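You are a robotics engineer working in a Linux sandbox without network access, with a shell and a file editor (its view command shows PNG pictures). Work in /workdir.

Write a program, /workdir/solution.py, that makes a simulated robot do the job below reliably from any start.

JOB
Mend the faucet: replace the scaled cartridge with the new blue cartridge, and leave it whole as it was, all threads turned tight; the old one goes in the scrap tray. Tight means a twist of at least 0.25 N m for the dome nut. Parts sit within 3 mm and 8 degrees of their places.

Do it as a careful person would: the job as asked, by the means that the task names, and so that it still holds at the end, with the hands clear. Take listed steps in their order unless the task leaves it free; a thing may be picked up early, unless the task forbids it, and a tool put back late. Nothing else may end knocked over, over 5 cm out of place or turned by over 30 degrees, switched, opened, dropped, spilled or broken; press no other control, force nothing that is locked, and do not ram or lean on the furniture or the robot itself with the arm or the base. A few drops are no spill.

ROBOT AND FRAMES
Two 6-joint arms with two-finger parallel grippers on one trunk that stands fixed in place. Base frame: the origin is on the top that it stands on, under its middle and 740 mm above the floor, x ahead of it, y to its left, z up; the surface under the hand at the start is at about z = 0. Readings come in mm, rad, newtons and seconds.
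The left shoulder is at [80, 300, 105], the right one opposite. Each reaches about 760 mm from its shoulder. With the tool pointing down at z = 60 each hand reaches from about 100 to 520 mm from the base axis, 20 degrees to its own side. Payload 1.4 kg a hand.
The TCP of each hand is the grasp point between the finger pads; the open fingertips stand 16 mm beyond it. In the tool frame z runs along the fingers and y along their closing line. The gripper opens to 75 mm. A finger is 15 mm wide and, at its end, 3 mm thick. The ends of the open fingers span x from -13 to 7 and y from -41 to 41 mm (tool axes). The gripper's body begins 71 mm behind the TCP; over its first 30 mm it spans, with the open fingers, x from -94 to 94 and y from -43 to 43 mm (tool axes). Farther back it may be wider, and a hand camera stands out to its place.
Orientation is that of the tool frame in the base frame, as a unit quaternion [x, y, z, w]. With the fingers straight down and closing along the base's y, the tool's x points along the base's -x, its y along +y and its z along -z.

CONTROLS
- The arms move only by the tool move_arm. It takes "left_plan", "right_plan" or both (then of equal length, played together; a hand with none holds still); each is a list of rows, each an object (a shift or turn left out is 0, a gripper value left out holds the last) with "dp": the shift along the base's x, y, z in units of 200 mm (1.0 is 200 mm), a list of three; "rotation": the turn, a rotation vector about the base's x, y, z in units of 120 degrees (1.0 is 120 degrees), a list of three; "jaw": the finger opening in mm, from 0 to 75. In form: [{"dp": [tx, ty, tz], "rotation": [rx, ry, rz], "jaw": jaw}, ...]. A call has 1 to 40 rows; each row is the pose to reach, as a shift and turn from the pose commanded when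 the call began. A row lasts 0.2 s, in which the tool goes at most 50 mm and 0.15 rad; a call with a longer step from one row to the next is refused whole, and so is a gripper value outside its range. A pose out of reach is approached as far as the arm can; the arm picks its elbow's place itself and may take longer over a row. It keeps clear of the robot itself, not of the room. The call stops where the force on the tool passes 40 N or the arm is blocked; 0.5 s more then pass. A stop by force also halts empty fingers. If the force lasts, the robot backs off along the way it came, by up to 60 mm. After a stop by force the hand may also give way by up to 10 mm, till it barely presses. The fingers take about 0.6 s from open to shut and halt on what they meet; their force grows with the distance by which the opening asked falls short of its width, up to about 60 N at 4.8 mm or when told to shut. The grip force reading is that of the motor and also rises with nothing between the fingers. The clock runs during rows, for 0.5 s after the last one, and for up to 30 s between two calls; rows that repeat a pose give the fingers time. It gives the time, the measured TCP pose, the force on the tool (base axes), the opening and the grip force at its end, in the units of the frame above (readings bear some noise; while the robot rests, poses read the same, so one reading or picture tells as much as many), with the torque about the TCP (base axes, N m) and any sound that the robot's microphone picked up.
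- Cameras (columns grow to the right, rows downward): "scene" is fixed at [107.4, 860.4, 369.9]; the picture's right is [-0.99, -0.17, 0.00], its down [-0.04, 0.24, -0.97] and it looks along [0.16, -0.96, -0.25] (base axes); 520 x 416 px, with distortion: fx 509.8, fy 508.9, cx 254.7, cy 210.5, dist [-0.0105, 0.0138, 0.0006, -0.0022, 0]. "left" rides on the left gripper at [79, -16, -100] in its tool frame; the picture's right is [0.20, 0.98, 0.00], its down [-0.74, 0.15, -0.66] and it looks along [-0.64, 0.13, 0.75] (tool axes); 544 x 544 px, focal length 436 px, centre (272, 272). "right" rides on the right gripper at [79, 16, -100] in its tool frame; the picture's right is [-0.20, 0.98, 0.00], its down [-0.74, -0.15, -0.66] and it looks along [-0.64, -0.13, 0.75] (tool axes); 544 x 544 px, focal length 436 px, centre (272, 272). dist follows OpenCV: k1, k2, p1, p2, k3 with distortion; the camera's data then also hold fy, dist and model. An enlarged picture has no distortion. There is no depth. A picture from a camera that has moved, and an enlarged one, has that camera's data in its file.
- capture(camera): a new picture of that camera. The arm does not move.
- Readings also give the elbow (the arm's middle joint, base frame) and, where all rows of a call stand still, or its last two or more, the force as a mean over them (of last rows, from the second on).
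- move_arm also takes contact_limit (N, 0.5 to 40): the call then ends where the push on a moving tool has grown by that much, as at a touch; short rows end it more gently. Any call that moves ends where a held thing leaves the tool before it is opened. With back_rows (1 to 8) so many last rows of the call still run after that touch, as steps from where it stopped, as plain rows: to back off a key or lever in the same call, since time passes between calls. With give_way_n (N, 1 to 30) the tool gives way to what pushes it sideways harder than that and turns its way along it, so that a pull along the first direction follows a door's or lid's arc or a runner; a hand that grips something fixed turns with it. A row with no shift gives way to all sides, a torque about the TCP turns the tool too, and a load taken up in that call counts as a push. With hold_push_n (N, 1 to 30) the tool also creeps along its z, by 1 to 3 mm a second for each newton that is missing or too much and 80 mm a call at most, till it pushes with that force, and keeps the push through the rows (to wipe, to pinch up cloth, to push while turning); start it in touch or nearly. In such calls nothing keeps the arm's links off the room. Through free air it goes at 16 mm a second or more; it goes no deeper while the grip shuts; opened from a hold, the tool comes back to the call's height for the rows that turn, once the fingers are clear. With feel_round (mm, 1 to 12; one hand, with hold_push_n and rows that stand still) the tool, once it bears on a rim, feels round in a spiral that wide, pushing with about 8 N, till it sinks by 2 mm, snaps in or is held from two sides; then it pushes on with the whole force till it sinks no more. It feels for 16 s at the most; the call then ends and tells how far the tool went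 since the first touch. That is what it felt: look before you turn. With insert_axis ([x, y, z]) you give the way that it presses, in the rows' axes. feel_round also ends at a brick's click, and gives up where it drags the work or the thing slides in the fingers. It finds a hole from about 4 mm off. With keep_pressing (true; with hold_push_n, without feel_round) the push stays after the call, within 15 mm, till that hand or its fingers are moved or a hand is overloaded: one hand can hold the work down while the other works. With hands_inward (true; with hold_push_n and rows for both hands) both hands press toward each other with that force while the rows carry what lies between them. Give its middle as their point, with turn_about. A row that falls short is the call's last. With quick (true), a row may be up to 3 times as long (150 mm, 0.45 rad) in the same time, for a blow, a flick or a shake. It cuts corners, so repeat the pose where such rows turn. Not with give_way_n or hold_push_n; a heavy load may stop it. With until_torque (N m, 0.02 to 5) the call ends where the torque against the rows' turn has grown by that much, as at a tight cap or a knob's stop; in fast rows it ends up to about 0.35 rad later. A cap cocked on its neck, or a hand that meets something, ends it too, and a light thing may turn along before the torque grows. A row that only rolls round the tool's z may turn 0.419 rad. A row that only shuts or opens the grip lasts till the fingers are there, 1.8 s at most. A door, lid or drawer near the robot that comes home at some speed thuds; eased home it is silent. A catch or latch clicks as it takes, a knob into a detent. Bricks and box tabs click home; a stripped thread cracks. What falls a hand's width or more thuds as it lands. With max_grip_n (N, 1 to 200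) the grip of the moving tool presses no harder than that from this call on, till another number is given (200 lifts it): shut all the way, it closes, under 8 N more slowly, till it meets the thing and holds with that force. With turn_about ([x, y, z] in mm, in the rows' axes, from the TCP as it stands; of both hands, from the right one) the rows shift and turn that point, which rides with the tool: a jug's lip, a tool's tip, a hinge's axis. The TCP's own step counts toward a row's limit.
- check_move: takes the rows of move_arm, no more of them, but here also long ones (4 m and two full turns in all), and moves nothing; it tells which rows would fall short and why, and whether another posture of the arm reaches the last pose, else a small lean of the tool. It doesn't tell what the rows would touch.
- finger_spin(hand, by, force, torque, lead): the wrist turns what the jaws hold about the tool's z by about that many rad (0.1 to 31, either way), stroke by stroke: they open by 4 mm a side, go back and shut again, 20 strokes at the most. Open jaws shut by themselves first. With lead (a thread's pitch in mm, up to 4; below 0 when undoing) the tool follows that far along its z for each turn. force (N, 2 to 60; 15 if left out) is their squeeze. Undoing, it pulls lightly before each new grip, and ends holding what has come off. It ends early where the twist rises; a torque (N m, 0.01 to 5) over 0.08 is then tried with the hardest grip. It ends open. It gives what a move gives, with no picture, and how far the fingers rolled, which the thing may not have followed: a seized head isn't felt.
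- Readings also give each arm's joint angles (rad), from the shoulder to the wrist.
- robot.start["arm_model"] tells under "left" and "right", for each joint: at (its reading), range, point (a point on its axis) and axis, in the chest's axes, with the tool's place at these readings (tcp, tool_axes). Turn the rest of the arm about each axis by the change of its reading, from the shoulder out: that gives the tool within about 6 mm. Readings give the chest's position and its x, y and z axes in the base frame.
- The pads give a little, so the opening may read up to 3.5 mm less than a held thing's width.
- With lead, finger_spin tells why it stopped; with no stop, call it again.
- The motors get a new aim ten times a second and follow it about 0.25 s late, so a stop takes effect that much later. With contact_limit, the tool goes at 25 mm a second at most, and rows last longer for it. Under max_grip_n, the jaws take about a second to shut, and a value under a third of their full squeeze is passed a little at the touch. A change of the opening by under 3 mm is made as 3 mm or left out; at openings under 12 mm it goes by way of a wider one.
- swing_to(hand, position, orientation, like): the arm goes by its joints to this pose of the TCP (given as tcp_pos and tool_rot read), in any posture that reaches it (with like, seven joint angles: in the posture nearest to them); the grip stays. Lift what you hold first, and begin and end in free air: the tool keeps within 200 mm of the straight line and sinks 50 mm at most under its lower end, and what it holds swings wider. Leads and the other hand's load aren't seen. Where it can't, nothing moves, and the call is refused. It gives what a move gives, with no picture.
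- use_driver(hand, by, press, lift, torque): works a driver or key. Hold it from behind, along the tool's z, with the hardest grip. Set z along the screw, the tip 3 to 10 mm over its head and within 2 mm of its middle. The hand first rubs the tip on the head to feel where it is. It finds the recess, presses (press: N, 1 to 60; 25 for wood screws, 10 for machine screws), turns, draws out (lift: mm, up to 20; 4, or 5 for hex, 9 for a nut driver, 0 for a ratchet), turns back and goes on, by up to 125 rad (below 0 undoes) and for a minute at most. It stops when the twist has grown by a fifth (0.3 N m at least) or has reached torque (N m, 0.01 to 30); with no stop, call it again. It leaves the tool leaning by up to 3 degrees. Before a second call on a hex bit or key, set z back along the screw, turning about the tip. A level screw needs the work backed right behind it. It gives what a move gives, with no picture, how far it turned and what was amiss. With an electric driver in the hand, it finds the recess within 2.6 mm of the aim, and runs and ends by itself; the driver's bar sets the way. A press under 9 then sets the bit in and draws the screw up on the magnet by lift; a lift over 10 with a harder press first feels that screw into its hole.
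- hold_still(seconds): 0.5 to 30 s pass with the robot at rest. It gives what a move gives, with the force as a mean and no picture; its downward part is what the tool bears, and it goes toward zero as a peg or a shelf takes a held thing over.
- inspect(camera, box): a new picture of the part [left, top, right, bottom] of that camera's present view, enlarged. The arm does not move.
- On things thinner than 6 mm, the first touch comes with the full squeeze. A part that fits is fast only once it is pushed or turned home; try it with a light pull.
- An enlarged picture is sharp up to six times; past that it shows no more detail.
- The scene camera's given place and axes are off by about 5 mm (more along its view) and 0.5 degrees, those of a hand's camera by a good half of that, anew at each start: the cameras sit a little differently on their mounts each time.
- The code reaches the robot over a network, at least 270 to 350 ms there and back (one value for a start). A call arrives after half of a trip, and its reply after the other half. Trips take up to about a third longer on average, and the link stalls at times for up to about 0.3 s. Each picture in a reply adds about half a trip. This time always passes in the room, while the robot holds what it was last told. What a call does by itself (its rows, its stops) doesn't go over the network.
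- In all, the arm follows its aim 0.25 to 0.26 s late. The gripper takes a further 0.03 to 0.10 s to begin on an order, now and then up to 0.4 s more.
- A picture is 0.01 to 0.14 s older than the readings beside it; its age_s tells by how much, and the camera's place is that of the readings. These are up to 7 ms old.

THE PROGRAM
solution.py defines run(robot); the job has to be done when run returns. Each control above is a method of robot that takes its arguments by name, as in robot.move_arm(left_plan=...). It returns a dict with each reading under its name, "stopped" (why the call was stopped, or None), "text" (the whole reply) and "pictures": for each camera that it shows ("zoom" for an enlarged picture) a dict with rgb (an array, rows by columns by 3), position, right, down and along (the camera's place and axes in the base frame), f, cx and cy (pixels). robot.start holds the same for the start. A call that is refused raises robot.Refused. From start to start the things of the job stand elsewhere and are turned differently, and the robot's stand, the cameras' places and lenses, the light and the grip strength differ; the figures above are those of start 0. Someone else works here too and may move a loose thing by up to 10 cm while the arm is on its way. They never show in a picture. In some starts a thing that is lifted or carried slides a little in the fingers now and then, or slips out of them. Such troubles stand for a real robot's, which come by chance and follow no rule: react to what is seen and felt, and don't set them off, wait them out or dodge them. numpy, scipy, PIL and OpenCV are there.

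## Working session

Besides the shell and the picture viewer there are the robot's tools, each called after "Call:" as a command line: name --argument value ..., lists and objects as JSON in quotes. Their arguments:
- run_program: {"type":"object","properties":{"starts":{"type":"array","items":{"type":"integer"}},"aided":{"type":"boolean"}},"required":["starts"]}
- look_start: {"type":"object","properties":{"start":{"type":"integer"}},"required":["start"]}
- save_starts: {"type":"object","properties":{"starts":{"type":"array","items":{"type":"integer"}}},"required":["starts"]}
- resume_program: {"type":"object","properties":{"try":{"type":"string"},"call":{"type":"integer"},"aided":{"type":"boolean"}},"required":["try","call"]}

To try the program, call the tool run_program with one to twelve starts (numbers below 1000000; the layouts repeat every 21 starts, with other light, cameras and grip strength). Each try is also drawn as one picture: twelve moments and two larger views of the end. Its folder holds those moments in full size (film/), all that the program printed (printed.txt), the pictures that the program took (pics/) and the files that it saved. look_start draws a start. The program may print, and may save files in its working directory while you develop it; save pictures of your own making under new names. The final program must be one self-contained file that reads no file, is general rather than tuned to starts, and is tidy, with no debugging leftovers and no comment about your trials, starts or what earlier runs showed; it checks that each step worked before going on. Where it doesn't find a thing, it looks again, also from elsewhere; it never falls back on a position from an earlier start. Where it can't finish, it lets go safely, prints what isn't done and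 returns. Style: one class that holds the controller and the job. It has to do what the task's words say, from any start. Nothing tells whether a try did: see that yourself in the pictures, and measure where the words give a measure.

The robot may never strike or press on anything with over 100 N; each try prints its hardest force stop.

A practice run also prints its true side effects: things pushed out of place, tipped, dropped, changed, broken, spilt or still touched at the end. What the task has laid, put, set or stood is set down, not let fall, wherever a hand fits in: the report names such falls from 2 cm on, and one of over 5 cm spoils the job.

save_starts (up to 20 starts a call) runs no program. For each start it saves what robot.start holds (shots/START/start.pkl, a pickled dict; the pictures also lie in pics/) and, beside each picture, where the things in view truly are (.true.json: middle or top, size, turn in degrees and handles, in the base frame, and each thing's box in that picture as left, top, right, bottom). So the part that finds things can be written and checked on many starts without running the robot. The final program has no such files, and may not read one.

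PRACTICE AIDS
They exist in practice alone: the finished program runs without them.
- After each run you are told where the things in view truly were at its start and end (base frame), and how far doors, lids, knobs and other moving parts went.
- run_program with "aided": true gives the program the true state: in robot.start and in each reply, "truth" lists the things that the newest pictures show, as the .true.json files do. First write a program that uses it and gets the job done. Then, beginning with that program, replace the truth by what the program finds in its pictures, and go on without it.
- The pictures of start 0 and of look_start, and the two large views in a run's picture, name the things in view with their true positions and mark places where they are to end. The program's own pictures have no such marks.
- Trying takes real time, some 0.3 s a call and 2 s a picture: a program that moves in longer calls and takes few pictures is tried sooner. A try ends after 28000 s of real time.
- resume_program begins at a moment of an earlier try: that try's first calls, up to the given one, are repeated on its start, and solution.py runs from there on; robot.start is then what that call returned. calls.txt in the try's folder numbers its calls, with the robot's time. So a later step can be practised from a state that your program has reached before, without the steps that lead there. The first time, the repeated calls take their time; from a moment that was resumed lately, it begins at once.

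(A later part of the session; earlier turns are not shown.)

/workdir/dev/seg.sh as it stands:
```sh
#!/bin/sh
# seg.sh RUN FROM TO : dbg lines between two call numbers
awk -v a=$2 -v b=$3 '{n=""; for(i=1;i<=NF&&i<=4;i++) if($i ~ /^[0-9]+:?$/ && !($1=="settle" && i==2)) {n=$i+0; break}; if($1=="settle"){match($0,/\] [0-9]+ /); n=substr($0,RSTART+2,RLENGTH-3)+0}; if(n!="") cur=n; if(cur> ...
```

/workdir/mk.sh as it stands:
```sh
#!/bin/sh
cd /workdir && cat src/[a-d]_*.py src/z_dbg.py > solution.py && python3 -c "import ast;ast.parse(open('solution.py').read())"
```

```bash
cd /workdir && sed -n 400,710p src/d_job.py; cat src/z_dbg.py
```

```text
    def enter(self, arm, seat, mouth, depth):
        """Lower the held part by some depth into a mouth that lies so high over its seat, trying round about.

        Returns the seat as the part has found it.
        """
        part, facing = arm.load, spin('z', heading(self.tool(arm)[:3, 0]))
        for count, (x, y) in enumerate(PECKS):
            if count % 7 == 0:
                self.hover(arm, up(mouth + 7) @ seat)
            over = pose(apply(facing, (x, y, mouth + 3.5))) @ seat
            self.come_down(arm, over @ inv(part.held))
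            self.settle(arm, over @ inv(part.held), 0.7, part.held[:3, 3])
            self.carry(arm, up(-3.5 - depth) @ over, step=2.5, free=False)
            if self.carried(arm)[2, 3] < seat[2, 3] + mouth - 0.55 * depth:
                return pose(np.r_[self.carried(arm)[:2, 3], seat[2, 3]], seat[:3, :3])
            self.carry(arm, over, step=4, free=False)
        raise Setback(f'the {part.name} does not go into its place')

    def comes_up(self, arm, T):
        """Try what the fingers hold at T with a light pull, and come back if it stays."""
        self.line(arm, up(9) @ T, step=3, free=False)
        if self.tool(arm)[2, 3] > T[2, 3] + 4.5:
            return True
        self.line(arm, T, step=3, free=False)
        return False

    def is_home(self, part):
        """Look whether a part that was just fitted sits as low as it should, and faces the right way."""
        arm = self.arm
        for choice in range(-1, 3):
            view = self.look(arm) if choice < 0 else self.look_at(arm, apply(self.faucet, (-10, 0, 115)), 220, choice)
            if view is None or not self.sight(view):
                continue
            seat = self.faucet @ up(part.seat)
            found = max((fit(view, part.shape, up(rise) @ seat, [0.7, 0.7, 4, 0.01, 0.01, 0.15], self.scene(part),
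                             REACHES[1:]) for rise in (0, 4, 8)), key=lambda f: f.count * f.share)
            T = turned_to_key(view, found.pose) if part is self.new else found.pose
            if found.count > 30 and found.share > 0.4 and T is not None:
                return T[2, 3] < part.seat + 3 and (part is self.nut or abs(heading((inv(seat) @ T)[:3, 0])) < 10)
        return False

    def let_sit(self, part):
        """Let go of a part in its seat, and make sure that it is home."""
        part.seated = True
        self.release(self.arm)
        self.withdraw(self.arm, 55)
        if not self.is_home(part):
            part.seated, part.lost = False, True
            raise Setback(f'the {part.name} does not sit right')

    # ------------------------------------------------------------ the nut's thread

    def nut_pose(self, rise, roll):
        """The nut so high over its seat, turned so that the wrist that holds it has about this roll."""
        return (pose(self.faucet[:3, 3] + (0, 0, self.nut.seat + rise))
                @ spin('z', self.bearing(self.arm, self.faucet) + roll))

    def roll(self):
        return wrap(heading((self.tool(self.arm) @ inv(NUT_GRIP))[:3, 0]) - self.bearing(self.arm, self.faucet))

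    def stroke(self, rise, start, end, step=7, **options):
        """Turn the tool round the faucet's axis from one roll to another."""
        grip = NUT_GRIP if self.arm.load is None else inv(self.nut.held)
        rolls = np.linspace(start, end, int(abs(end - start) / step) + 2)[1:]
        return self.follow(self.arm, [self.nut_pose(rise, roll) @ grip for roll in rolls], free=False, **options)

    def reach_round_nut(self, rise):
        """Lower the open fingers round the nut, and sight the faucet from both ends of a stroke."""
        arm = self.arm
        self.enlist(arm)
        self.move(arm, self.nut_pose(rise + 68, 0) @ NUT_GRIP, jaw=NUT_HOLD.opening)
        self.line(arm, self.nut_pose(rise + 28, 0) @ NUT_GRIP)
        self.sight(self.look(arm))
        self.line(arm, self.nut_pose(rise + 3, 0) @ NUT_GRIP, step=6)
        for start, end in ((0, STROKE), (STROKE, -STROKE)):
            self.stroke(rise + 3, start, end, step=12)
            self.sight(self.look(arm))

    def check_nut(self):
        away = np.linalg.norm((self.tool(self.arm) @ inv(NUT_GRIP) - self.faucet)[:2, 3])
        if away > 9 or not self.holds(self.arm, NUT_HOLD):
            raise Setback('the fingers have no proper hold of the dome nut')

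    def grip_nut(self, rise, roll):
        self.settle(self.arm, self.nut_pose(rise, roll) @ NUT_GRIP, 3)
        self.grip(self.arm, 0)
        self.check_nut()

    def unscrew(self):
        """Undo the nut stroke by stroke till it follows a light pull, and lift it off."""
        arm, nut = self.arm, self.nut
        self.reach_round_nut(nut.undone)
        for _ in range(12):
            self.grip_nut(nut.undone, -STROKE)
            self.stroke(nut.undone + 1, -STROKE, STROKE, until_torque=2 if nut.undone < 3 else 0.6)
            nut.undone = min(nut.undone + 0.75, 4.5)
            self.check_nut()
            if nut.undone > 3.5 and self.comes_up(arm, self.tool(arm)):
                nut.pose = self.tool(arm) @ inv(NUT_GRIP)
                self.seize(arm, nut, NUT_HOLD)
                above = pose(self.faucet[:3, 3]) @ spin('z', heading(nut.pose[:3, 0]))
                self.carry(arm, up(nut.seat + 32) @ above, step=5)
                return self.carry(arm, up(nut.seat + 72) @ above)
            self.grip(arm, NUT_HOLD.opening)
            self.stroke(nut.undone + 1.5, self.roll(), -STROKE, step=12)
        raise Failure('the dome nut does not come off')

    def hook_on(self, x):
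        """Work the held nut over the collar: lower its near side past the edge, draw that in, and level it."""
        arm, seat = self.arm, self.nut_pose(0, STROKE) @ pose((x, 0, 0))
        bearing = self.bearing(arm, seat)
        outward, grip = spin('z', bearing)[:3, 0], inv(self.nut.held)

        def cocked(rise, shift, lean, roll):
            return leaned(pose(outward * shift) @ up(rise) @ seat @ spin('z', roll), bearing, lean) @ grip
        self.come_down(arm, cocked(18, -2.5, 9, -25))
        heights = []
        for start, end, shove in (((16, -3, 9, -25), (11, -3, 9, -25), -2), ((11, -2, 9, -25), (10, 1, 9, -12), 6),
                                  ((10, 1, 9, -12), (6, 1, 0, 0), 6)):
            self.follow(arm, [cocked(*stage) for stage in np.linspace(start, end, 6)], free=False, push=6,
                        shove=shove * outward)
            heights.append(self.carried(arm)[2, 3])
        self.follow(arm, [cocked(4, 0, 0, 0)] * 2, free=False, push=3)
        x, y, z = (self.carried(arm) - seat)[:3, 3]
        return np.hypot(x, y) < 10 and (z < 7 or z < min(12, heights[0] - self.nut.seat - 3))

    def start_thread(self):
        """Set the held nut on its thread and give it half a turn under a light push."""
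        arm, nut = self.arm, self.nut
        nut.held = nut.held @ spin('z', heading(inv(nut.held)[:3, 1]) - 90)
        nut.grip = nut.grip._replace(pose=inv(nut.held))
        self.move(arm, self.nut_pose(72, STROKE) @ inv(nut.held))
        self.hover(arm, self.nut_pose(60, STROKE))
        self.carry(arm, self.nut_pose(32, STROKE), step=6)
        self.hover(arm, self.nut_pose(20, STROKE))
        if not any(self.hook_on(x) for x in (0, 2.5, -2.5)):
            raise Setback('the dome nut does not go over the collar')
        self.stroke(4, STROKE, -STROKE, step=5, push=4, until_torque=0.5)
        nut.seated, nut.undone = True, 3.75
        self.release(arm)

    def pull_tight(self):
        """Roll the wrist on a little at a time till the twist is enough; tells whether it got so far."""
        arm = self.arm
        for _ in range(12):
            self.send(arm, [arm.aim - np.radians(2.5) * arm.axes[5, 2] * np.eye(6)[5]])
            if abs(self.read(arm, 'ft_torque')[2]) > TIGHT:
                self.steer(arm, [self.joints(arm)], free=False)
                return True
        return False

    def tighten(self):
        """Run the nut down and pull it tight; one that jams early is cocked, and is not forced."""
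        arm, nut = self.arm, self.nut
        for _ in range(11):
            self.stroke(nut.undone + 2, self.roll(), STROKE, step=12)
            self.grip_nut(nut.undone + 0.5, STROKE)
            nut.undone = max(nut.undone - 0.75, 0)
            stopped = self.stroke(nut.undone, STROKE, -STROKE, step=5, push=3, until_torque=0.45)
            if stopped and (nut.undone > 1.6 or self.pull_tight()):
                return nut.undone < 1.6
            self.check_nut()
            self.grip(arm, NUT_HOLD.opening)
        return False

    # ------------------------------------------------------------ the steps of the job

    def clear_faucet(self, part):
        """Take a part that has dropped back onto the faucet off it again."""
        if self.on_faucet(part.pose):
            self.locate(part)
        if self.on_faucet(part.pose):
            self.relay(part, lambda P: True, self.arm)

    def remove_lever(self):
        arm, lever = self.arm, self.lever
        if lever.seated:
            place = self.place_for(arm, lever, lever.grips[0][0])
            self.take_from_seat(arm, lever, lever.grips[0][0], 34)
            self.set_down(arm, place)
        self.clear_faucet(lever)

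    def remove_nut(self):
        if self.nut.seated:
            place = self.place_for(self.arm, self.nut, NUT_HOLD)
            self.unscrew()
            self.set_down(self.arm, place)
        self.clear_faucet(self.nut)

    def tray_place(self, arm, grip, rest=0, leans=(0, 12)):
        """A pose for the old cartridge in the tray, or None; a standing one's foot swings outward to reach farther."""
        middle = pose(self.tray.pose[:3, 3] * (1, 1, 0) + (0, 0, 4)) @ spin('z', self.bearing(arm, self.tray.pose))
        places = (middle @ pose((-lean / 2, 0, 0.3 * lean)) @ spin('y', -lean) @ spin('z', yaw) @ self.old.rests[rest]
                  for lean in (leans[:1] if rest else leans) for yaw in TURNS)
        return next((P for P in places if self.workable(arm, self.old, P, grip, 35)), None)

    def in_tray(self):
        x, y, z = apply(inv(self.tray.pose) @ self.old.pose, (0, 0, 25))
        return abs(x) < 55 and abs(y) < 40 and z < 40

    def scrap_old(self):
        old, arms = self.old, (self.arm, self.helper)

        def serves(arm, grip):
            return self.tray_place(arm, grip, self.rest_of(old, old.pose)) is not None
        self.locate(self.tray)
        if old.seated:
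            arm, grip = self.fitting_hold(old, old.pose, arms, serves) or (self.arm, old.grips[0][0])
            self.take_from_seat(arm, old, grip, 40)
        elif self.in_tray():
            return
        else:
            arm = self.fetch(old, serves, arms)
        for _ in range(4):
            grip, seen = old.grip._replace(pose=inv(old.held)), self.tray.pose
            place = self.tray_place(arm, grip, self.rest_of(old, old.pose), (0, 12, 22))
            if place is None:
                break
            self.move(arm, up(55) @ place @ grip.pose @ up(-35))
            if self.still_there(self.tray, arm):
                self.set_down(arm, pose((self.tray.pose - seen)[:3, 3] * (1, 1, 0)) @ place)
                old.lost = True
                self.locate(old)
                if self.in_tray():
                    return
                break
            self.locate(self.tray)
        raise Setback('the old cartridge did not get into the scrap tray')

    def insert_new(self):
        arm, new = self.arm, self.new
        seat = self.faucet @ up(new.seat)
        self.fetch(new, lambda _, grip: self.workable(arm, new, seat, grip, 42), [arm])
        self.move(arm, up(60) @ seat @ inv(new.held))
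        self.hover(arm, up(58) @ seat)
        seat = self.enter(arm, seat, 29, 10)
        for yaw in (0, 4, -4, 8, -8, 0):
            self.carry(arm, seat @ spin('z', yaw), step=3, free=False, push=6)
            if self.carried(arm)[2, 3] < new.seat + 1.5:
                break
        self.carry(arm, seat, free=False, push=14)
        self.let_sit(new)

    def refit_nut(self):
        arm, nut = self.arm, self.nut
        if nut.seated:
            self.reach_round_nut(nut.undone)
        else:
            self.fetch(nut, lambda _, grip: True, [arm])
            self.start_thread()
        tight = self.tighten()
        self.grip(arm, NUT_HOLD.opening)
        self.withdraw(arm, 30)
        self.withdraw(arm, 45)
        if not (tight and self.is_home(nut)):
            self.remove_nut()
            raise Setback('the dome nut did not run down its thread')

    def refit_lever(self):
        arm, lever = self.arm, self.lever
        seat = self.faucet @ up(lever.seat)
        self.fetch(lever, lambda _, grip: self.workable(arm, lever, seat, grip, 32), [arm])
        self.move(arm, up(50) @ seat @ inv(lever.held))
        self.hover(arm, up(48) @ seat)
        seat = self.enter(arm, seat, 19, 10)
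        for push in (8, 18, 25, 32, 40):
            self.carry(arm, seat, step=3, free=False, push=push)
            if 'snap' in self.heard:
                return self.let_sit(lever)
        raise Setback('the lever does not click on')

    def recover(self):
        """After a slip or a miss: set down what is held, raise the hands, and look for what has dropped."""
        for arm in self.arms:
            part = arm.load
            if part is not None:
                if self.on_faucet(self.carried(arm)):
                    self.line(arm, up(150 - min(self.carried(arm)[2, 3], 130)) @ self.tool(arm), step=5)
                grip, rest = part.grip._replace(pose=inv(part.held)), self.rest_of(part, part.pose)
                place = self.room_for(arm, part, grip, rest)
                if place is None:
                    raise Failure(f'there is no room to set the {part.name} down')
                self.set_down(arm, place)
            elif self.tool(arm)[2, 3] < 200:
                self.grip(arm, 70)
                with suppress(Setback):
                    self.withdraw(arm, 70)
        for part in self.parts:
            if part.lost and not (part is self.old and self.in_tray()):
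                self.locate(part)

    def persist(self, step):
        """Do a step; after a slip or a miss, put things in order and try it again."""
        trouble = None
        for _ in range(8):
            try:
                if trouble is not None:
                    self.recover()
                return step()
            except Setback as error:
                trouble = error
        raise Failure(trouble)

    def work(self):
        self.survey()
        for step in (self.remove_lever, self.remove_nut, self.scrap_old, self.insert_new, self.refit_nut, self.refit_lever):
            self.persist(step)
        self.park(self.arm)


import pickle, time, traceback
np.set_printoptions(precision=1, suppress=True, linewidth=200)
OUT = open('dbg.txt', 'w')
def say(*a): print(*a, file=OUT, flush=True)
def show(A, B): return gap(A, B) * [1, 1, 1, 57.3, 57.3, 57.3]
NAMES = {'lever': 'lever handle', 'dome nut': 'dome nut', 'old cartridge': 'scaled cartridge', 'new cartridge': 'blue cartridge', 'scrap tray': 'scrap tray'}
class Dbg(FaucetRepair):
    def __init__(self, robot):
        self.snaps = {}; self.log = []; self.steers = []; self.n = 0; self.truth = {t['name']: t for t in robot.start.get('truth') or []}; self.tag = ''; self.depth = 0; self.fresh = set()
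        super().__init__(robot)
    def call(self, control, **k):
        r = super().call(control, **k); self.n += 1
        self.fresh = {t['name'] for t in r.get('truth') or []}
        for t in r.get('truth') or []: self.truth[t['name']] = t
        extra = [l[:130] for l in r['text'].split('\n') if not l.startswith(('t:', 'left_', 'right_', 'chest', 'stops so far', 'pictures')) and 'joints allow' not in l]
        if extra and control != 'capture': say('   !', self.n, extra, [(r[h + '_grip_width'], r[h + '_grasp_force']) for h in ('left', 'right')])
        return r
    def state(self, arm):
        T = self.tool(arm) if arm.load is None else self.carried(arm); p = T[:3, 3] - self.faucet[:3, 3]
        s = f"{self.n} {arm.hand[0]} {'tool' if arm.load is None else 'load'} {p} yaw {heading(T[:3, 0]):.0f} tilt {tilt(T):.1f} F {self.read(arm, 'force')} tz {self.read(arm, 'ft_torque')[2]:.2f} w {self.read(arm, 'grip_width')} g {self.read(arm, 'grasp_force')}"
        q = arm.load or (self.nut if self.tag in ('unscrew', 'tighten') else None)
        if q is not None and NAMES[q.name] in self.fresh and hasattr(self, 'F0'):
            t = self.true(q); s += f' | true {t[0][:3, 3] - self.F0[:3, 3]} yaw {heading(t[0][:3, 0]):.0f} tilt {t[1]}'
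        return s
    def steer(self, arm, path, free=True, **k):
        q0 = self.joints(arm); r = super().steer(arm, path, free, **k)
        if free and not r: self.steers.append((arm.hand, q0, np.array(path), self.joints(arm), arm.aim.copy(), arm.load and arm.load.name))
        return r
    def follow(self, arm, poses, **k):
        r = super().follow(arm, poses, **k)
        if not k.get('free', True): say('    go', self.state(arm), {a: b for a, b in k.items() if a != 'free'} or '', f'lag5 {1000 * (arm.aim - self.joints(arm))[5]:.0f}')
        return r
    def settle(self, arm, T, tol, point=(0, 0, 0)):
        n = self.n; super().settle(arm, T, tol, point)
        if self.n > n or tol < 2.5: say('    settle', (self.n - n) // 2, apply(self.tool(arm), point) - apply(T, point), self.state(arm))
    def send(self, arm, aims, **k):
        r = super().send(arm, aims, **k)
        if self.tag == 'tighten' and len(aims) == 1: say('    twist', self.state(arm))
        return r
    def look(self, arm):
        v = super().look(arm)
        self.log.append(dict(n=self.n, rgb=v.rgb, f=v.f, centre=v.centre, q=v.q, way=v.way, hand=arm.hand, camera=v.camera, jaw=float(self.read(arm, 'grip_width')), truth=dict(self.truth), fresh=set(self.fresh), faucet=self.faucet, eye=self.eye(arm), tag=self.tag,
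                             load=arm.load and (arm.load.name, arm.load.held), parts={p.name: (p.pose, p.seated) for p in self.parts}))
        return v
    def snap(self, name):
        import copy, zlib
        d = copy.deepcopy({k: v for k, v in vars(self).items() if k not in ('robot', 'reply', 'log', 'steers', 'snaps')})
        for p in d['parts']: p.shape = p.grips = p.failed = None; p.grip = p.grip and tuple(p.grip)
        self.snaps[self.n, name] = zlib.compress(pickle.dumps(d))
    def dump(self):
        pickle.dump(self.snaps, open('snaps.pkl', 'wb'))
        for v in self.log: v['rgb'] = cv2.imencode('.png', v['rgb'])[1]
        pickle.dump(dict(views=self.log, steers=self.steers, arms={a.hand: {k: x for k, x in vars(a).items() if k != 'load'} for a in self.arms}, faucet=self.faucet), open('log.pkl', 'wb'))
        im = np.dstack([self.clear * 200, self.paper * 100 + (self.to_block < 0) * 150, self.heap * .9]).astype(np.uint8)
        for T, S in self.scene(): im[distance(S, apply(inv(T), (GRID + (0, 0, 22)).reshape(-1, 3))).reshape(im.shape[:2]) < 5] = 255
        cv2.imwrite('map.png', im[::-1, ::-1])
    def true(self, p):
        t = self.truth.get(NAMES[p.name])
        if t is None or 'centre' not in t: return None
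        c = {'lever': (-33, 0, 13.5), 'dome nut': (0, 0, 13), 'scrap tray': (0, 0, 15)}.get(p.name, (-1.5, 0, 33))
        return pose(t['centre']) @ spin('z', t.get('yaw', 0) + (0 if p.name == 'scrap tray' else 90)) @ pose(-np.array(c)), t.get('tilt')
    def error(self, p, T):
        t = self.true(p)
        if t is None or not hasattr(self, 'F0'): return ''
        T = self.F0 @ inv(self.faucet) @ T
        if t[1] > 20:
            c = {'lever': (-33, 0, 13.5), 'dome nut': (0, 0, 13)}.get(p.name, (-1.5, 0, 33))
            return f"err {apply(T, c) - self.truth[NAMES[p.name]]['centre']} tilt {tilt(T):.0f}/{t[1]}"
        e = show(T, t[0]); return f'err {e[:3]} yaw {e[5]:.0f} tilt {tilt(T):.0f}/{t[1]}'
    def sight(self, view, doubt=3, guess=None):
        r = super().sight(view, doubt, guess); f = FITS[-1]
        if not hasattr(self, 'F0') and 'dome nut' in self.truth: self.F0 = pose(self.truth['dome nut']['centre'][:2] + [0])
        if self.faucet is not None: say(f'  sight {self.n} {view.arm.hand[0]} {r} {f.count} {f.share:.2f}', show(f.pose @ up(100), self.faucet @ up(100)))
        return r
    def spot(self, p, view):
        k = len(FITS); r = super().spot(p, view)
        if len(FITS) > k: say(f'  spot {self.n} {p.name} {r}', [(f.count, round(float(f.share), 2), self.rest_of(p, f.pose), round(float(f.match.mismatch), 2), int(f.match.gain)) for f in sorted(FITS[k:], key=lambda f: -f.count)[:2]], (p.pose[:3, 3], self.rest_of(p, p.pose), self.error(p, p.pose)) if r else '')
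        return r
    def still_there(self, p, arm):
        r = super().still_there(p, arm); f = FITS[-1]
        say(f'  there {self.n} {p.name} {r} {f.count} {f.share:.2f} m{f.match.mismatch:.2f}', self.error(p, p.pose))
        return r
    def gauge(self, view, *a, **k):
        p = view.arm.load; h = p.held; n = len(FITS); r = super().gauge(view, *a, **k)
        say(f'  gauge {self.n} {p.name} {r}', [(f.count, round(float(f.share), 2)) for f in FITS[n:n + 3]], show(p.held, h), self.error(p, self.carried(view.arm)))
        return r
    def pick_up(self, arm, p, g):
        T = p.pose @ g.pose; say(f'  grip {self.n} {arm.hand[0]} {p.name} rest {self.rest_of(p, p.pose)} {g.use} w{g.width} o{g.opening} slant {180 - tilt(T):.0f} to {wrap(heading(T[:3, 2]) - self.bearing(arm, T)):.0f} at', p.pose[:3, 3])
        return traced('pick_up')(self, arm, p, g)
    def is_home(self, p):
        r = super().is_home(p); f = max(FITS[-3:], key=lambda f: f.count * f.share)
        say(f'  home {self.n} {p.name} {r} {f.count} {f.share:.2f}', show(f.pose, self.faucet @ up(p.seat)), self.error(p, self.faucet @ up(p.seat)))
        return r
def traced(name):
    def f(self, *a, **k):
        self.snap(name); old = self.tag; self.tag = name; name == 'grip_nut' or say(f"> {name} {self.n} t={self.reply['t']}", *[x.name for x in a if hasattr(x, 'name')], *(['SAG', np.degrees(self.arm.sag)] if np.abs(self.arm.sag).max() > 0.02 else []))
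        try: return getattr(FaucetRepair, name)(self, *a, **k)
        except Exception as e:
            if not getattr(e, 'told', 0): e.told = 1; say(f'X {name} {self.n}: {e!r}')
            raise
        finally: self.tag = old
    return f
for name in 'survey locate room_for set_down take_from_seat enter unscrew start_thread fetch remove_lever remove_nut scrap_old insert_new refit_nut refit_lever recover relay tighten grip_nut hook_on inspect_work give_up'.split():
    if hasattr(FaucetRepair, name): setattr(Dbg, name, traced(name))
FITS = []; _fit = fit
def fit(*a, **k):
    FITS.append(_fit(*a, **k)); return FITS[-1]
def restore(robot, blob):
    import zlib, base64
    j = Dbg.__new__(Dbg); j.make_parts(); fresh = {p.name: p for p in j.parts}
    vars(j).update(pickle.loads(zlib.decompress(base64.b64decode(blob))))
    for p in j.parts:
        for k, v in vars(fresh[p.name]).items():
            if k not in ('pose', 'held', 'seated', 'undone', 'lost', 'grip'): setattr(p, k, v)
    for a in j.arms: a.adrift = getattr(a, 'adrift', False)
    for p in j.parts: p.grip = p.grip and Grip(*(p.grip + ('fit',))[:4])
    j.to_block = getattr(j, 'to_block', np.full(j.heap.shape, 1e3))
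    j.robot, j.reply, j.log, j.steers, j.snaps = robot, robot.start, [], [], {}
    return j
BLOB = None
def run(robot):
    j = Dbg(robot) if BLOB is None else restore(robot, BLOB)
    try:
        j.work() if BLOB is None else trial(j); print('END', j.n, j.reply['t'])
    except Exception as e:
        say(traceback.format_exc()); print('FAILED', j.n, repr(e))
    finally:
        j.dump()
```

```bash
cd /workdir && cat dev/pics.py dev/r10.py dev/off.py dev/snap.py; dev/seg.sh 039 150 200 | cut -c1-220
```

```text
"""pics.py RUN n1 n2 ... : contact sheet of logged views with the true place of a part ringed"""
from off import *
j, L = load(sys.argv[1]); ims = []
ns = [int(a) for a in sys.argv[2:]]
for r in L['views']:
    if (ns[0] <= r['n'] <= ns[1] if len(ns) == 2 else r['n'] in ns) and len(ims) < 12:
        im = np.ascontiguousarray(np.clip(cv2.imdecode(r['rgb'], 1)[..., ::-1] * 1.4, 0, 255).astype(np.uint8))
        cv2.putText(im, str(r['n']), (5, 30), 0, 1, (0, 255, 255), 2); ims.append(cv2.resize(im, (320, 320) if len(ns) == 2 or len(ns) > 3 else (420, 420), interpolation=cv2.INTER_AREA))
k = 4 if len(ims) > 3 else len(ims)
ims += [0 * ims[0]] * (-len(ims) % k)
cv2.imwrite('/tmp/p.png', np.vstack([np.hstack(ims[i:i + k]) for i in range(0, len(ims), k)]))
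"""r10.py RUN part n n n : spot a lost part in logged views"""
from off import *
NAMES = {'lever': 'lever handle', 'nut': 'dome nut', 'old': 'scaled cartridge', 'new': 'blue cartridge', 'tray': 'scrap tray'}
j, L = load(sys.argv[1]); p = getattr(j, sys.argv[2]); ims = []
import off; FITS = []; _fit = fit
def fit(*a, **k):
    FITS.append(_fit(*a, **k)); return FITS[-1]
off.fit = fit
for n in map(int, sys.argv[3:]):
    v = view_of(j, L, n); j.arm = v.arm; p.lost = True; FITS.clear(); r = j.spot(p, v)
    fs = sorted(FITS, key=lambda f: -f.match.gain * f.share); t = v.rec['truth'][NAMES[sys.argv[2]]]
    print(n, r, [(f.count, round(float(f.share), 2), j.rest_of(p, f.pose), round(float(f.match.mismatch), 2), int(f.match.gain)) for f in fs[:3]], p.pose[:3, 3] if r else '', 'true', t['centre'], t['tilt'])
    v.rgb = np.where((v.backdrop < -.2)[..., None], v.rgb * [1, .6, 1], v.rgb).astype(np.uint8)
    ims.append(cv2.resize(draw(v, fs[:1], k=1), (400, 400)))
cv2.imwrite('/tmp/p.png', np.hstack(ims[:3]))
"""offline helpers: from off import *"""
import sys, glob, pickle, os
_src = ''.join(open(f).read() for f in sorted(glob.glob('/workdir/src/[a-d]_*.py')))
exec(compile(_src, 'sol', 'exec'))
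np.set_printoptions(precision=1, suppress=True, linewidth=200)
def show(A, B): return gap(A, B) * [1, 1, 1, 57.3, 57.3, 57.3]
class Fake:
    def __init__(s, n=0): s.start = pickle.load(open(f'/workdir/shots/{n}/start.pkl', 'rb'))
def job(n=0): return FaucetRepair(Fake(n))
def load(run):
    d = glob.glob(f'/workdir/runs/{run}*')[0]; L = pickle.load(open(d + '/log.pkl', 'rb')); j = job(); j.faucet = L['faucet']
    for a in j.arms: vars(a).update(L['arms'][a.hand])
    return j, L
def view_of(j, L, n):
    r = next(v for v in L['views'] if v['n'] == n); arm = j.arms[r['hand'] == 'right']
    v = make_view(dict(rgb=cv2.imdecode(r['rgb'], 1), f=r['f'], cx=r['centre'][0] + .5, cy=r['centre'][1] + .5))
    v.free = past_fingers(v, arm.mount, r['jaw']); v.arm, v.q, v.way, v.camera, v.rec = arm, r['q'], r['way'], r['camera'], r
    j.faucet = r['faucet']
    for p in j.parts: p.pose, p.seated = r['parts'][p.name]
    for a in j.arms: a.load = None
    if r['load']: arm.load = next(p for p in j.parts if p.name == r['load'][0]); arm.load.held = r['load'][1]
    return v
def draw(v, fits, box=None, k=3):
    box = box or (0, 0, 544, 544); x0, y0, x1, y1 = box
    im = cv2.resize(np.ascontiguousarray(v.rgb[y0:y1, x0:x1, ::-1]), None, fx=k, fy=k, interpolation=cv2.INTER_CUBIC)
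    im = np.clip(im * 1.5, 0, 255).astype(np.uint8)
    for f in fits:
        if not f.count: continue
        u = project(v, apply(inv(v.camera) @ f.pose, f.points))
        for p, g in zip(u, f.good): cv2.circle(im, tuple(int(round(t * 16)) for t in ((p - (x0, y0) + .5) * k - .5)), 16, (0, 255, 0) if g else (0, 0, 255), -1, cv2.LINE_AA, 4)
    return im
from off import *
import zlib
def snap(run, n, name):
    d = glob.glob(f'/workdir/runs/{run}*')[0]; S = pickle.load(open(d + '/snaps.pkl', 'rb'))
    j = job(); fresh = {p.name: p for p in j.parts}
    vars(j).update(pickle.loads(zlib.decompress(S[n, name])))
    for p in j.parts:
        for k, v in vars(fresh[p.name]).items():
            if k not in ('pose', 'held', 'seated', 'undone', 'lost', 'grip'): setattr(p, k, v)
        p.grip = p.grip and Grip(*p.grip)
    j.reply = dict(j.robot.start)
    for a in j.arms: j.reply[a.hand + '_joint angles'] = np.insert(a.aim, 2, 0)
    return j
 spot 151 dome nut True [(163, 0.95, 2, 0.02, 1534), (37, 0.2, 0, 0.09, 481)] (([ 386. , -173.4, 26. ]), 2, 'err [-1.2 0. 0. ] tilt 180/180')
 spot 153 dome nut True [(145, 0.92, 2, 0.02, 1370), (144, 0.93, 2, 0.03, 1305)] (([ 385.4, -173. , 26. ]), 2, 'err [-1.8 0.4 0. ] tilt 180/180')
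== dropped dome nut at [ 461.7 -160.6 143.8] lies [384.0, -177.0, 13.0] 180 rest 2 err [-1.8 0.4 0. ] tilt 180/180
 spot 155 lever True [(238, 0.97, 0, 0.03, 3211), (238, 0.97, 0, 0.03, 3211)] (([ 413.3, -299.6, -0.3]), 0, 'err [-0.2 0. -0.8] yaw -0 tilt 0/0')
 grip 155 r lever rest 0 fit w44 o66 slant 20 to 0 at [ 413.3 -299.6 -0.3]
> pick_up 155 t=403.1 lever
 there 157 lever True 198 0.86 m0.02 err [ 1. -0. -0.3] yaw -0 tilt 0/0
 there 159 lever True 202 0.96 m0.02 err [ 1.3 -0. -0.3] yaw -0 tilt 0/0
 settle 0 [0.6 0.6 2. ] 160 r tool [ 82.8 -202.9 26.2] yaw 180 tilt 159.4 F [-0.1 0.5 1.1] tz -0.04 w 65.7 g 0.0
 gauge 162 lever True [(138, 0.95)] [-1.4 0. 0.2 -0.1 -0.1 0.3] err [2.7 0.1 0. ] yaw -0 tilt 0/0
> recover 165 t=428.5
 spot 170 lever False [(11, 0.24, 1, 0.28, 1), (1, 0.0, 3, 0.25, -10048)] 
 spot 172 lever False [(78, 0.4, 2, 0.07, 361), (46, 0.28, 0, 0.06, 459)] 
 spot 174 lever False [(78, 0.47, 0, 0.19, 149), (77, 0.41, 0, 0.21, 151)] 
 spot 176 lever False [(78, 0.48, 2, 0.06, 350), (54, 0.5, 2, 0.09, 272)] 
 spot 178 lever True [(84, 0.55, 0, 0.09, 40), (68, 0.57, 0, 0.07, 98)] (([305.3, 560.5, 0. ]), 0, 'err [-190.8 660.1 -8.5] tilt 0/90')
 spot 180 dome nut True [(143, 0.92, 2, 0.03, 1017), (142, 0.9, 2, 0.02, 1007)] (([ 390.7, -177.4, 26. ]), 2, 'err [-0.6 0.1 0. ] tilt 180/180')
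 spot 182 dome nut True [(154, 0.94, 2, 0.02, 1594), (15, 0.35, 0, 0.24, 1285)] (([ 390.3, -177.6, 26. ]), 2, 'err [-0.9 -0.1 0. ] tilt 180/180')
== dropped lever at [ 403.1 -164.5 137.7] lies [458.0, -115.0, 22.0] 90 rest 0 err [-190.8 660.1 -8.5] tilt 0/90
 spot 184 new cartridge True [(234, 0.98, 0, 0.07, 2317), (232, 0.98, 0, 0.07, 2272)] (([133.2, 31.5, -1.5]), 0, 'err [-0.8 2.1 -1.5] yaw -0 tilt 0/0')
 grip 184 r new cartridge rest 0 fit w8.5 o40 slant 18 to 23 at [133.2 31.5 -1.5]
> pick_up 184 t=497.2 new cartridge
 there 186 new cartridge True 259 0.98 m0.07 err [-1.4 3.1 -1.1] yaw -1 tilt 0/0
 there 188 new cartridge True 251 0.96 m0.08 err [-2.4 3.2 -0.1] yaw -0 tilt 0/0
 settle 0 [ 0.1 -0.1 1.1] 189 r tool [-186.1 125.4 67.5] yaw -80 tilt 161.5 F [ 1. -0.5 1.4] tz 0.03 w 39.9 g 0.1
 gauge 191 new cartridge True [(203, 0.96)] [-0.7 -0.3 -0.2 0.2 -0.3 -0.1] err [-1.9 3.7 0.3] yaw 0 tilt 1/0
> recover 195 t=525.9
 sight 200 l True 281 0.62 [-0. -5.3 0.8 -1.4 5.3 2.3]
```

```bash
cd /workdir/dev && python pics.py 039 166 182
```

```text
(no output)
```

View /tmp/p.png

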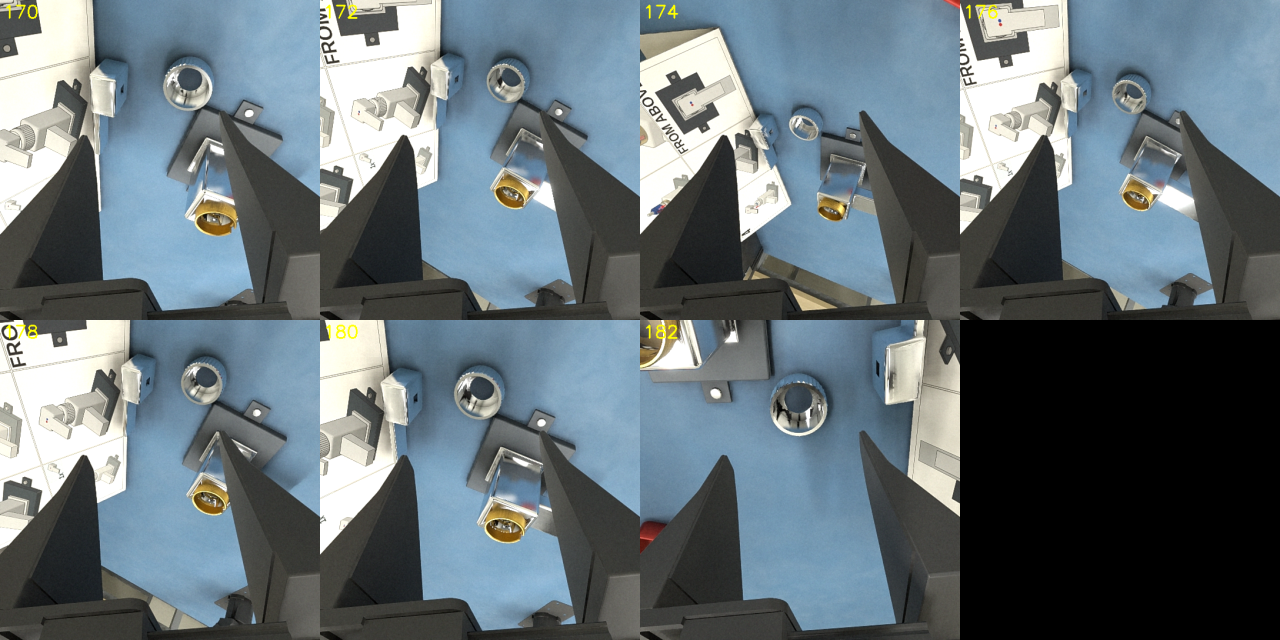

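```bash
cd /workdir && dev/seg.sh 039 340 475 | grep -v "sight\|spot" | cut -c1-220 | head -60; ./mk.sh
```

```text
> relay 346 t=1132.5 dome nut
 grip 348 r dome nut rest 2 turn w48.5 o70 slant 38 to 90 at [ 390.1 -178.4 26. ]
> pick_up 348 t=1139.3 dome nut
 there 350 dome nut True 126 0.72 m0.03 err [-2.7 1.6 0. ] tilt 180/180
 there 352 dome nut True 148 0.77 m0.03 err [-2.2 1.9 0. ] tilt 180/180
 settle 0 [ 1.1 -0.5 1.3] 353 r tool [ 72.5 -82.2 22.4] yaw 117 tilt 142.4 F [-0.8 0.1 1. ] tz -0.01 w 70.2 g 0.0
 gauge 355 dome nut True [] [0. 0. 0. 0. 0. 0.] err [-0.7 2.2 0. ] tilt 180/180
> set_down 356 t=1153.4
 gauge 358 dome nut True [] [0. 0. 0. 0. 0. 0.] err [-0.9 2.7 0.3] tilt 179/179
 go 360 r load [ 61.8 -204.5 25.4] yaw -1 tilt 179.3 F [-0.1 -0.3 1.2] tz 0.07 w 48.0 g 51.7 | true [ 64. -206. 0.] yaw 107 tilt 179 
 go 361 r load [ 62.3 -204.3 25.1] yaw -1 tilt 179.3 F [-1.7 -1.1 5.1] tz 0.07 w 48.0 g 51.6 | true [ 64. -206. 0.] yaw 107 tilt 179 
> relay 369 t=1182.3 dome nut
 grip 371 r dome nut rest 2 turn w48.5 o70 slant 45 to 0 at [ 379.7 -301.7 26. ]
> pick_up 371 t=1188.5 dome nut
 there 373 dome nut False 0 0.00 m0.13 err [ 30.1 -44.2 0. ] tilt 180/180
X pick_up 373: Setback('the dome nut is not where it was')
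> recover 373 t=1193.7
> relay 429 t=1373.2 dome nut
 grip 431 r dome nut rest 2 turn w48.5 o70 slant 45 to 0 at [ 348.2 -256.5 26. ]
> pick_up 431 t=1379.2 dome nut
 ! 432 ["right hand out of reach, approached as far as the arm can: row 17 (row 17: the arm would meet the robot's body; short by 7.0 mm an"] [(0.0, 40.4), (70.2, 0.2)]
 ! 434 ["right hand out of reach, approached as far as the arm can: row 1 (row 1: the arm would meet the robot's body; short by 11.0 mm and"] [(0.0, 39.8), (70.2, 0.1)]
X pick_up 434: Setback('the arm was stopped on its way: out of reach')
> recover 434 t=1386.4
> relay 466 t=1478.3 dome nut
 grip 468 r dome nut rest 2 turn w48.5 o70 slant 45 to -46 at [ 349.3 -257.7 26. ]
> pick_up 468 t=1490.2 dome nut
 there 470 dome nut True 102 1.00 m0.04 err [-0.4 1.6 0. ] tilt 180/180
 there 472 dome nut False 96 0.94 m0.04 err [-0.4 1.6 0. ] tilt 180/180
X pick_up 472: Setback('the dome nut is not where it was')
> recover 472 t=1501.2
```

Call:
run_program --starts '[10,11,12,13,14,15,17,18,19,20]' --aided true

```text
start 10: the program ran to its end; ended at 1047 s after 372 calls; force stops 0; side effects: none; picture: runs/040_start10/film.png
truly, at the start (base frame, mm): blue cartridge middle [190.0, 56.0, 33.0], turned 179.0 degrees; dome nut middle [315.0, 100.0, 108.0], turned -90.0 degrees; lever handle middle [282.0, 100.0, 138.0], turned -90.0 degrees; scrap top [316.0, -235.0, 4.0], turned -73.0 degrees; scrap tray middle [316.0, -235.0, 15.0], turned -73.0 degrees; leaflet middle [600.0, 18.0, 133.0], turned -78.0 degrees; pen pot middle [710.0, -450.0, 49.0], turned -90.0 degrees; tool box middle [700.0, 590.0, 62.0], turned -90.0 degrees
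truly, at the end (base frame, mm): blue cartridge middle [313.0, 100.0, 111.0], turned -90.0 degrees; dome nut middle [297.0, 444.0, 13.0], turned 109.0 degrees; lever handle middle [339.0, 339.0, 14.0], turned -84.0 degrees; scaled cartridge middle [312.0, -239.0, 37.0], turned -156.0 degrees; scrap top [316.0, -235.0, 4.0], turned -73.0 degrees; tool box middle [700.0, 590.0, 62.0], turned -90.0 degrees; tool box lid middle [699.0, 590.0, 167.0], turned to -0.0 degrees (shut 0.0, open 105.0); scrap tray middle [316.0, -235.0, 15.0], turned -73.0 degrees
truly, parts that move: tool box lid turns from 0 (shut) to 105 (open) degrees: -0 at the start, -0 to -0 on the way, -0 at the end
FAILED 372 Failure(Setback('the dome nut slipped out of the fingers'))

start 11: the program ran to its end; ended at 671 s after 260 calls; force stops 0; side effects: none; picture: runs/040_start11/film.png
truly, at the start (base frame, mm): blue cartridge middle [282.0, -17.0, 33.0], turned 15.0 degrees; dome nut middle [215.0, 50.0, 108.0], turned -90.0 degrees; lever handle middle [182.0, 50.0, 138.0], turned -90.0 degrees; scrap tray middle [211.0, -151.0, 15.0], turned -57.0 degrees; leaflet middle [480.0, 1.0, 133.0], turned -104.0 degrees; tool box lid middle [600.0, 541.0, 167.0], turned to -0.0 degrees (shut 0.0, open 105.0); tool box middle [601.0, 541.0, 62.0], turned -90.0 degrees
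truly, at the end (base frame, mm): dome nut middle [215.0, 50.0, 108.0], turned -94.0 degrees; lever handle middle [182.0, 50.0, 138.0], turned -90.0 degrees; scaled cartridge middle [208.0, -147.0, 37.0], turned -163.0 degrees; scrap tray middle [211.0, -151.0, 15.0], turned -57.0 degrees; tool box lid middle [600.0, 541.0, 167.0], turned to -0.0 degrees (shut 0.0, open 105.0)
truly, parts that move: tool box lid turns from 0 (shut) to 105 (open) degrees: -0 at the start, -0 to -0 on the way, -0 at the end
END 260 671.3

start 12: the program ran to its end; ended at 827 s after 328 calls; force stops 0; side effects: none; picture: runs/040_start12/film.png
truly, at the start (base frame, mm): blue cartridge middle [298.0, 259.0, 33.0], turned -63.0 degrees; dome nut middle [315.0, 100.0, 108.0], turned -90.0 degrees; lever handle middle [282.0, 100.0, 138.0], turned -90.0 degrees; scrap tray middle [199.0, -228.0, 15.0], turned -63.0 degrees; leaflet middle [587.0, 13.0, 133.0], turned -105.0 degrees; pen pot middle [710.0, -450.0, 49.0], turned -90.0 degrees; tool box lid middle [699.0, 590.0, 167.0], turned to -0.0 degrees (shut 0.0, open 105.0); tool box middle [700.0, 590.0, 62.0], turned -90.0 degrees
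truly, at the end (base frame, mm): dome nut middle [315.0, 100.0, 108.0], turned -99.0 degrees; lever handle middle [282.0, 100.0, 138.0], turned -90.0 degrees; scaled cartridge middle [198.0, -221.0, 37.0], turned -164.0 degrees; scrap top [199.0, -228.0, 4.0], turned -63.0 degrees; scrap tray middle [199.0, -228.0, 15.0], turned -63.0 degrees
truly, parts that move: tool box lid turns from 0 (shut) to 105 (open) degrees: -0 at the start, -0 to -0 on the way, -0 at the end
END 328 827.2

start 13: the program ran to its end; ended at 966 s after 365 calls; force stops 0; side effects: none; picture: runs/040_start13/film.png
truly, at the start (base frame, mm): blue cartridge middle [274.0, 331.0, 33.0], turned 149.0 degrees; dome nut middle [265.0, 150.0, 108.0], turned -90.0 degrees; lever handle middle [232.0, 150.0, 138.0], turned -90.0 degrees; scrap top [179.0, -115.0, 4.0], turned -79.0 degrees; leaflet middle [492.0, 73.0, 133.0], turned -97.0 degrees; pen pot middle [660.0, -400.0, 49.0], turned -90.0 degrees; scrap tray middle [179.0, -115.0, 15.0], turned -79.0 degrees; tool box lid middle [649.0, 640.0, 167.0], turned to -0.0 degrees (shut 0.0, open 105.0); tool box middle [650.0, 640.0, 62.0], turned -90.0 degrees
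truly, at the end (base frame, mm): dome nut middle [265.0, 150.0, 108.0], turned -91.0 degrees; lever handle middle [232.0, 150.0, 138.0], turned -90.0 degrees; scaled cartridge middle [182.0, -113.0, 37.0], turned -164.0 degrees; scrap top [179.0, -115.0, 4.0], turned -79.0 degrees
truly, parts that move: tool box lid turns from 0 (shut) to 105 (open) degrees: -0 at the start, -0 to -0 on the way, -0 at the end
END 365 965.4

start 14: the program ran to its end; ended at 733 s after 302 calls; force stops 0; side effects: none; picture: runs/040_start14/film.png
truly, at the start (base frame, mm): blue cartridge middle [272.0, 202.0, 33.0], turned -168.0 degrees; dome nut middle [315.0, 100.0, 108.0], turned -90.0 degrees; lever handle middle [282.0, 100.0, 138.0], turned -90.0 degrees; scrap tray middle [187.0, -179.0, 15.0], turned -70.0 degrees; leaflet middle [634.0, 138.0, 133.0], turned -108.0 degrees; pen pot middle [710.0, -450.0, 49.0], turned -90.0 degrees; tool box lid middle [699.0, 590.0, 167.0], turned to -0.0 degrees (shut 0.0, open 105.0); tool box middle [700.0, 590.0, 62.0], turned -90.0 degrees
truly, at the end (base frame, mm): dome nut middle [315.0, 100.0, 108.0], turned -103.0 degrees; lever handle middle [282.0, 100.0, 138.0], turned -90.0 degrees; scaled cartridge middle [186.0, -176.0, 37.0], turned -167.0 degrees; scrap tray middle [187.0, -179.0, 15.0], turned -70.0 degrees
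truly, parts that move: tool box lid turns from 0 (shut) to 105 (open) degrees: -0 at the start, -0 to -0 on the way, -0 at the end
END 302 733.2

start 15: the program ran to its end; ended at 734 s after 298 calls; force stops 0; side effects: none; picture: runs/040_start15/film.png
truly, at the start (base frame, mm): blue cartridge middle [318.0, 233.0, 33.0], turned 138.0 degrees; dome nut middle [315.0, 100.0, 108.0], turned -90.0 degrees; lever handle middle [282.0, 100.0, 138.0], turned -90.0 degrees; scrap top [205.0, -168.0, 4.0], turned -72.0 degrees; scrap tray middle [205.0, -168.0, 15.0], turned -72.0 degrees; leaflet middle [592.0, 118.0, 133.0], turned -83.0 degrees; pen pot middle [710.0, -450.0, 49.0], turned -90.0 degrees; tool box middle [700.0, 590.0, 62.0], turned -90.0 degrees
truly, at the end (base frame, mm): dome nut middle [315.0, 100.0, 108.0], turned -103.0 degrees; lever handle middle [282.0, 100.0, 138.0], turned -90.0 degrees; scaled cartridge middle [210.0, -169.0, 37.0], turned -165.0 degrees; scrap top [205.0, -168.0, 4.0], turned -72.0 degrees; scrap tray middle [205.0, -168.0, 15.0], turned -72.0 degrees
truly, parts that move: tool box lid turns from 0 (shut) to 105 (open) degrees: -0 at the start, -0 to -0 on the way, -0 at the end
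END 298 733.5

start 17: the program ran to its end; ended at 820 s after 342 calls; force stops 0; side effects: none; picture: runs/040_start17/film.png
truly, at the start (base frame, mm): blue cartridge middle [222.0, 249.0, 33.0], turned 128.0 degrees; dome nut middle [315.0, 150.0, 108.0], turned -90.0 degrees; lever handle middle [282.0, 150.0, 138.0], turned -90.0 degrees; scrap tray middle [324.0, -155.0, 15.0], turned -55.0 degrees; leaflet middle [650.0, 169.0, 133.0], turned -88.0 degrees; pen pot middle [710.0, -400.0, 49.0], turned -90.0 degrees
truly, at the end (base frame, mm): dome nut middle [315.0, 150.0, 108.0], turned -109.0 degrees; lever handle middle [282.0, 150.0, 138.0], turned -90.0 degrees; scaled cartridge middle [320.0, -158.0, 37.0], turned -143.0 degrees
truly, parts that move: tool box lid turns from 0 (shut) to 105 (open) degrees: -0 at the start, -0 to -0 on the way, -0 at the end
END 342 819.5

start 18: the program ran to its end; ended at 674 s after 267 calls; force stops 0; side effects: none; picture: runs/040_start18/film.png
truly, at the start (base frame, mm): blue cartridge middle [311.0, 222.0, 33.0], turned -149.0 degrees; dome nut middle [315.0, 100.0, 108.0], turned -90.0 degrees; lever handle middle [282.0, 100.0, 138.0], turned -90.0 degrees; scrap top [194.0, -120.0, 4.0], turned -60.0 degrees; scrap tray middle [194.0, -120.0, 15.0], turned -60.0 degrees; leaflet middle [599.0, 50.0, 133.0], turned -94.0 degrees; pen pot middle [710.0, -450.0, 49.0], turned -90.0 degrees; tool box lid middle [699.0, 590.0, 167.0], turned to -0.0 degrees (shut 0.0, open 105.0); tool box middle [700.0, 590.0, 62.0], turned -90.0 degrees
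truly, at the end (base frame, mm): dome nut middle [315.0, 100.0, 108.0], turned -103.0 degrees; lever handle middle [282.0, 100.0, 138.0], turned -90.0 degrees; scaled cartridge middle [193.0, -119.0, 37.0], turned -164.0 degrees; scrap top [194.0, -120.0, 4.0], turned -60.0 degrees; scrap tray middle [194.0, -120.0, 15.0], turned -60.0 degrees
truly, parts that move: tool box lid turns from 0 (shut) to 105 (open) degrees: -0 at the start, -0 to -0 on the way, -0 at the end
END 267 674.2

start 19: the program ran to its end; ended at 768 s after 293 calls; force stops 0; side effects: none; picture: runs/040_start19/film.png
truly, at the start (base frame, mm): blue cartridge middle [217.0, 182.0, 33.0], turned -9.0 degrees; dome nut middle [315.0, 100.0, 108.0], turned -90.0 degrees; lever handle middle [282.0, 100.0, 138.0], turned -90.0 degrees; leaflet middle [629.0, 114.0, 133.0], turned -97.0 degrees; scrap tray middle [175.0, -68.0, 15.0], turned -129.0 degrees; pen pot middle [710.0, -450.0, 49.0], turned -90.0 degrees; tool box lid middle [699.0, 590.0, 167.0], turned to -0.0 degrees (shut 0.0, open 105.0); tool box middle [700.0, 590.0, 62.0], turned -90.0 degrees
truly, at the end (base frame, mm): dome nut middle [315.0, 100.0, 108.0], turned -107.0 degrees; lever handle middle [282.0, 100.0, 138.0], turned -90.0 degrees; scaled cartridge middle [175.0, -64.0, 37.0], turned -165.0 degrees
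truly, parts that move: tool box lid turns from 0 (shut) to 105 (open) degrees: -0 at the start, -0 to -0 on the way, -0 at the end
END 293 768.3

start 20: the program ran to its end; ended at 810 s after 338 calls; force stops 0; side effects: none; picture: runs/040_start20/film.png
truly, at the start (base frame, mm): dome nut middle [315.0, 100.0, 108.0], turned -90.0 degrees; lever handle middle [282.0, 100.0, 138.0], turned -90.0 degrees; scrap top [218.0, -158.0, 4.0], turned -70.0 degrees; scrap tray middle [218.0, -158.0, 15.0], turned -70.0 degrees; leaflet middle [519.0, 39.0, 133.0], turned -93.0 degrees; pen pot middle [710.0, -450.0, 49.0], turned -90.0 degrees; tool box lid middle [699.0, 590.0, 167.0], turned to -0.0 degrees (shut 0.0, open 105.0); tool box middle [700.0, 590.0, 62.0], turned -90.0 degrees
truly, at the end (base frame, mm): dome nut middle [315.0, 100.0, 108.0], turned -102.0 degrees; lever handle middle [282.0, 100.0, 138.0], turned -90.0 degrees; scaled cartridge middle [220.0, -155.0, 37.0], turned -161.0 degrees; scrap top [218.0, -158.0, 4.0], turned -70.0 degrees; scrap tray middle [218.0, -158.0, 15.0], turned -70.0 degrees
truly, parts that move: tool box lid turns from 0 (shut) to 105 (open) degrees: -0 at the start, -0 to -0 on the way, -0 at the end
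END 338 809.4
```

```bash
cd /workdir && for s in 10 11 12 13 14 15 17 18 19 20; do echo "--- $s"; grep "^X\|^   !" runs/040_start$s/dbg.txt | grep -v "heard: pop\|heard: snap\|twist has grown\|torque" | sed -E 's/ +/ /g' | cut -c1-170; done
```

```text
--- 10
 ! 98 ['heard: thud', 'stopped in row 16 (left hand): the held thing left the tool; the commanded pose is now the measured one'] [(0.0, 41.6), (0.0, 42.5)]
X set_down 98: Setback('the dome nut slipped out of the fingers')
X pick_up 175: Setback('the new cartridge is not where it was')
X pick_up 232: Setback('the dome nut is not where it was')
X pick_up 246: Setback('the dome nut is not where it was')
X pick_up 286: Setback('the dome nut is not where it was')
X pick_up 300: Setback('the dome nut is not where it was')
 ! 322 ['stopped in row 6 (left hand): the held thing left the tool; the commanded pose is now the measured one'] [(0.0, 43.0), (0.0, 43.3)]
X pick_up 322: Setback('the dome nut slipped out of the fingers')
X pick_up 337: Setback('the dome nut is not where it was')
X pick_up 351: Setback('the dome nut is not where it was')
 ! 372 ['stopped in row 9 (left hand): the held thing left the tool; the commanded pose is now the measured one'] [(0.0, 42.9), (0.0, 42.6)]
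X set_down 372: Setback('the dome nut slipped out of the fingers')
--- 11
--- 12
 ! 275 ['stopped in row 7 (left hand): the held thing left the tool; the commanded pose is now the measured one'] [(0.0, 46.2), (0.0, 40.8)]
X pick_up 275: Setback('the lever slipped out of the fingers')
--- 13
X pick_up 207: Setback('the dome nut is not where it was')
X pick_up 219: Setback('the dome nut is not where it was')
--- 14
--- 15
--- 17
 ! 164 ["left hand out of reach, approached as far as the arm can: row 3 (row 3: the arm would meet the robot's body; short by 12.0 mm and "] [(34.0, 51.8), (0.0, 38.4)]
 ! 225 ['stopped in row 6 (left hand): the held thing left the tool; the commanded pose is now the measured one'] [(0.0, 39.5), (0.0, 39.0)]
X pick_up 225: Setback('the dome nut slipped out of the fingers')
--- 18
X pick_up 133: Setback('the new cartridge is not where it was')
--- 19
 ! 142 ['stopped in row 5 (left hand): the held thing left the tool; the commanded pose is now the measured one'] [(0.0, 43.9), (0.0, 41.0)]
X pick_up 142: Setback('the new cartridge slipped out of the fingers')
X pick_up 257: Setback('the lever is not where it was')
--- 20
 ! 45 ['heard: thud', 'stopped in row 12 (left hand): the held thing left the tool; the commanded pose is now the measured one'] [(0.0, 43.4), (0.0, 42.5)]
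X set_down 45: Setback('the lever slipped out of the fingers')
X refit_lever 273: Setback('the lever has shifted in the fingers')
X refit_lever 297: Setback('the lever has shifted in the fingers')
```

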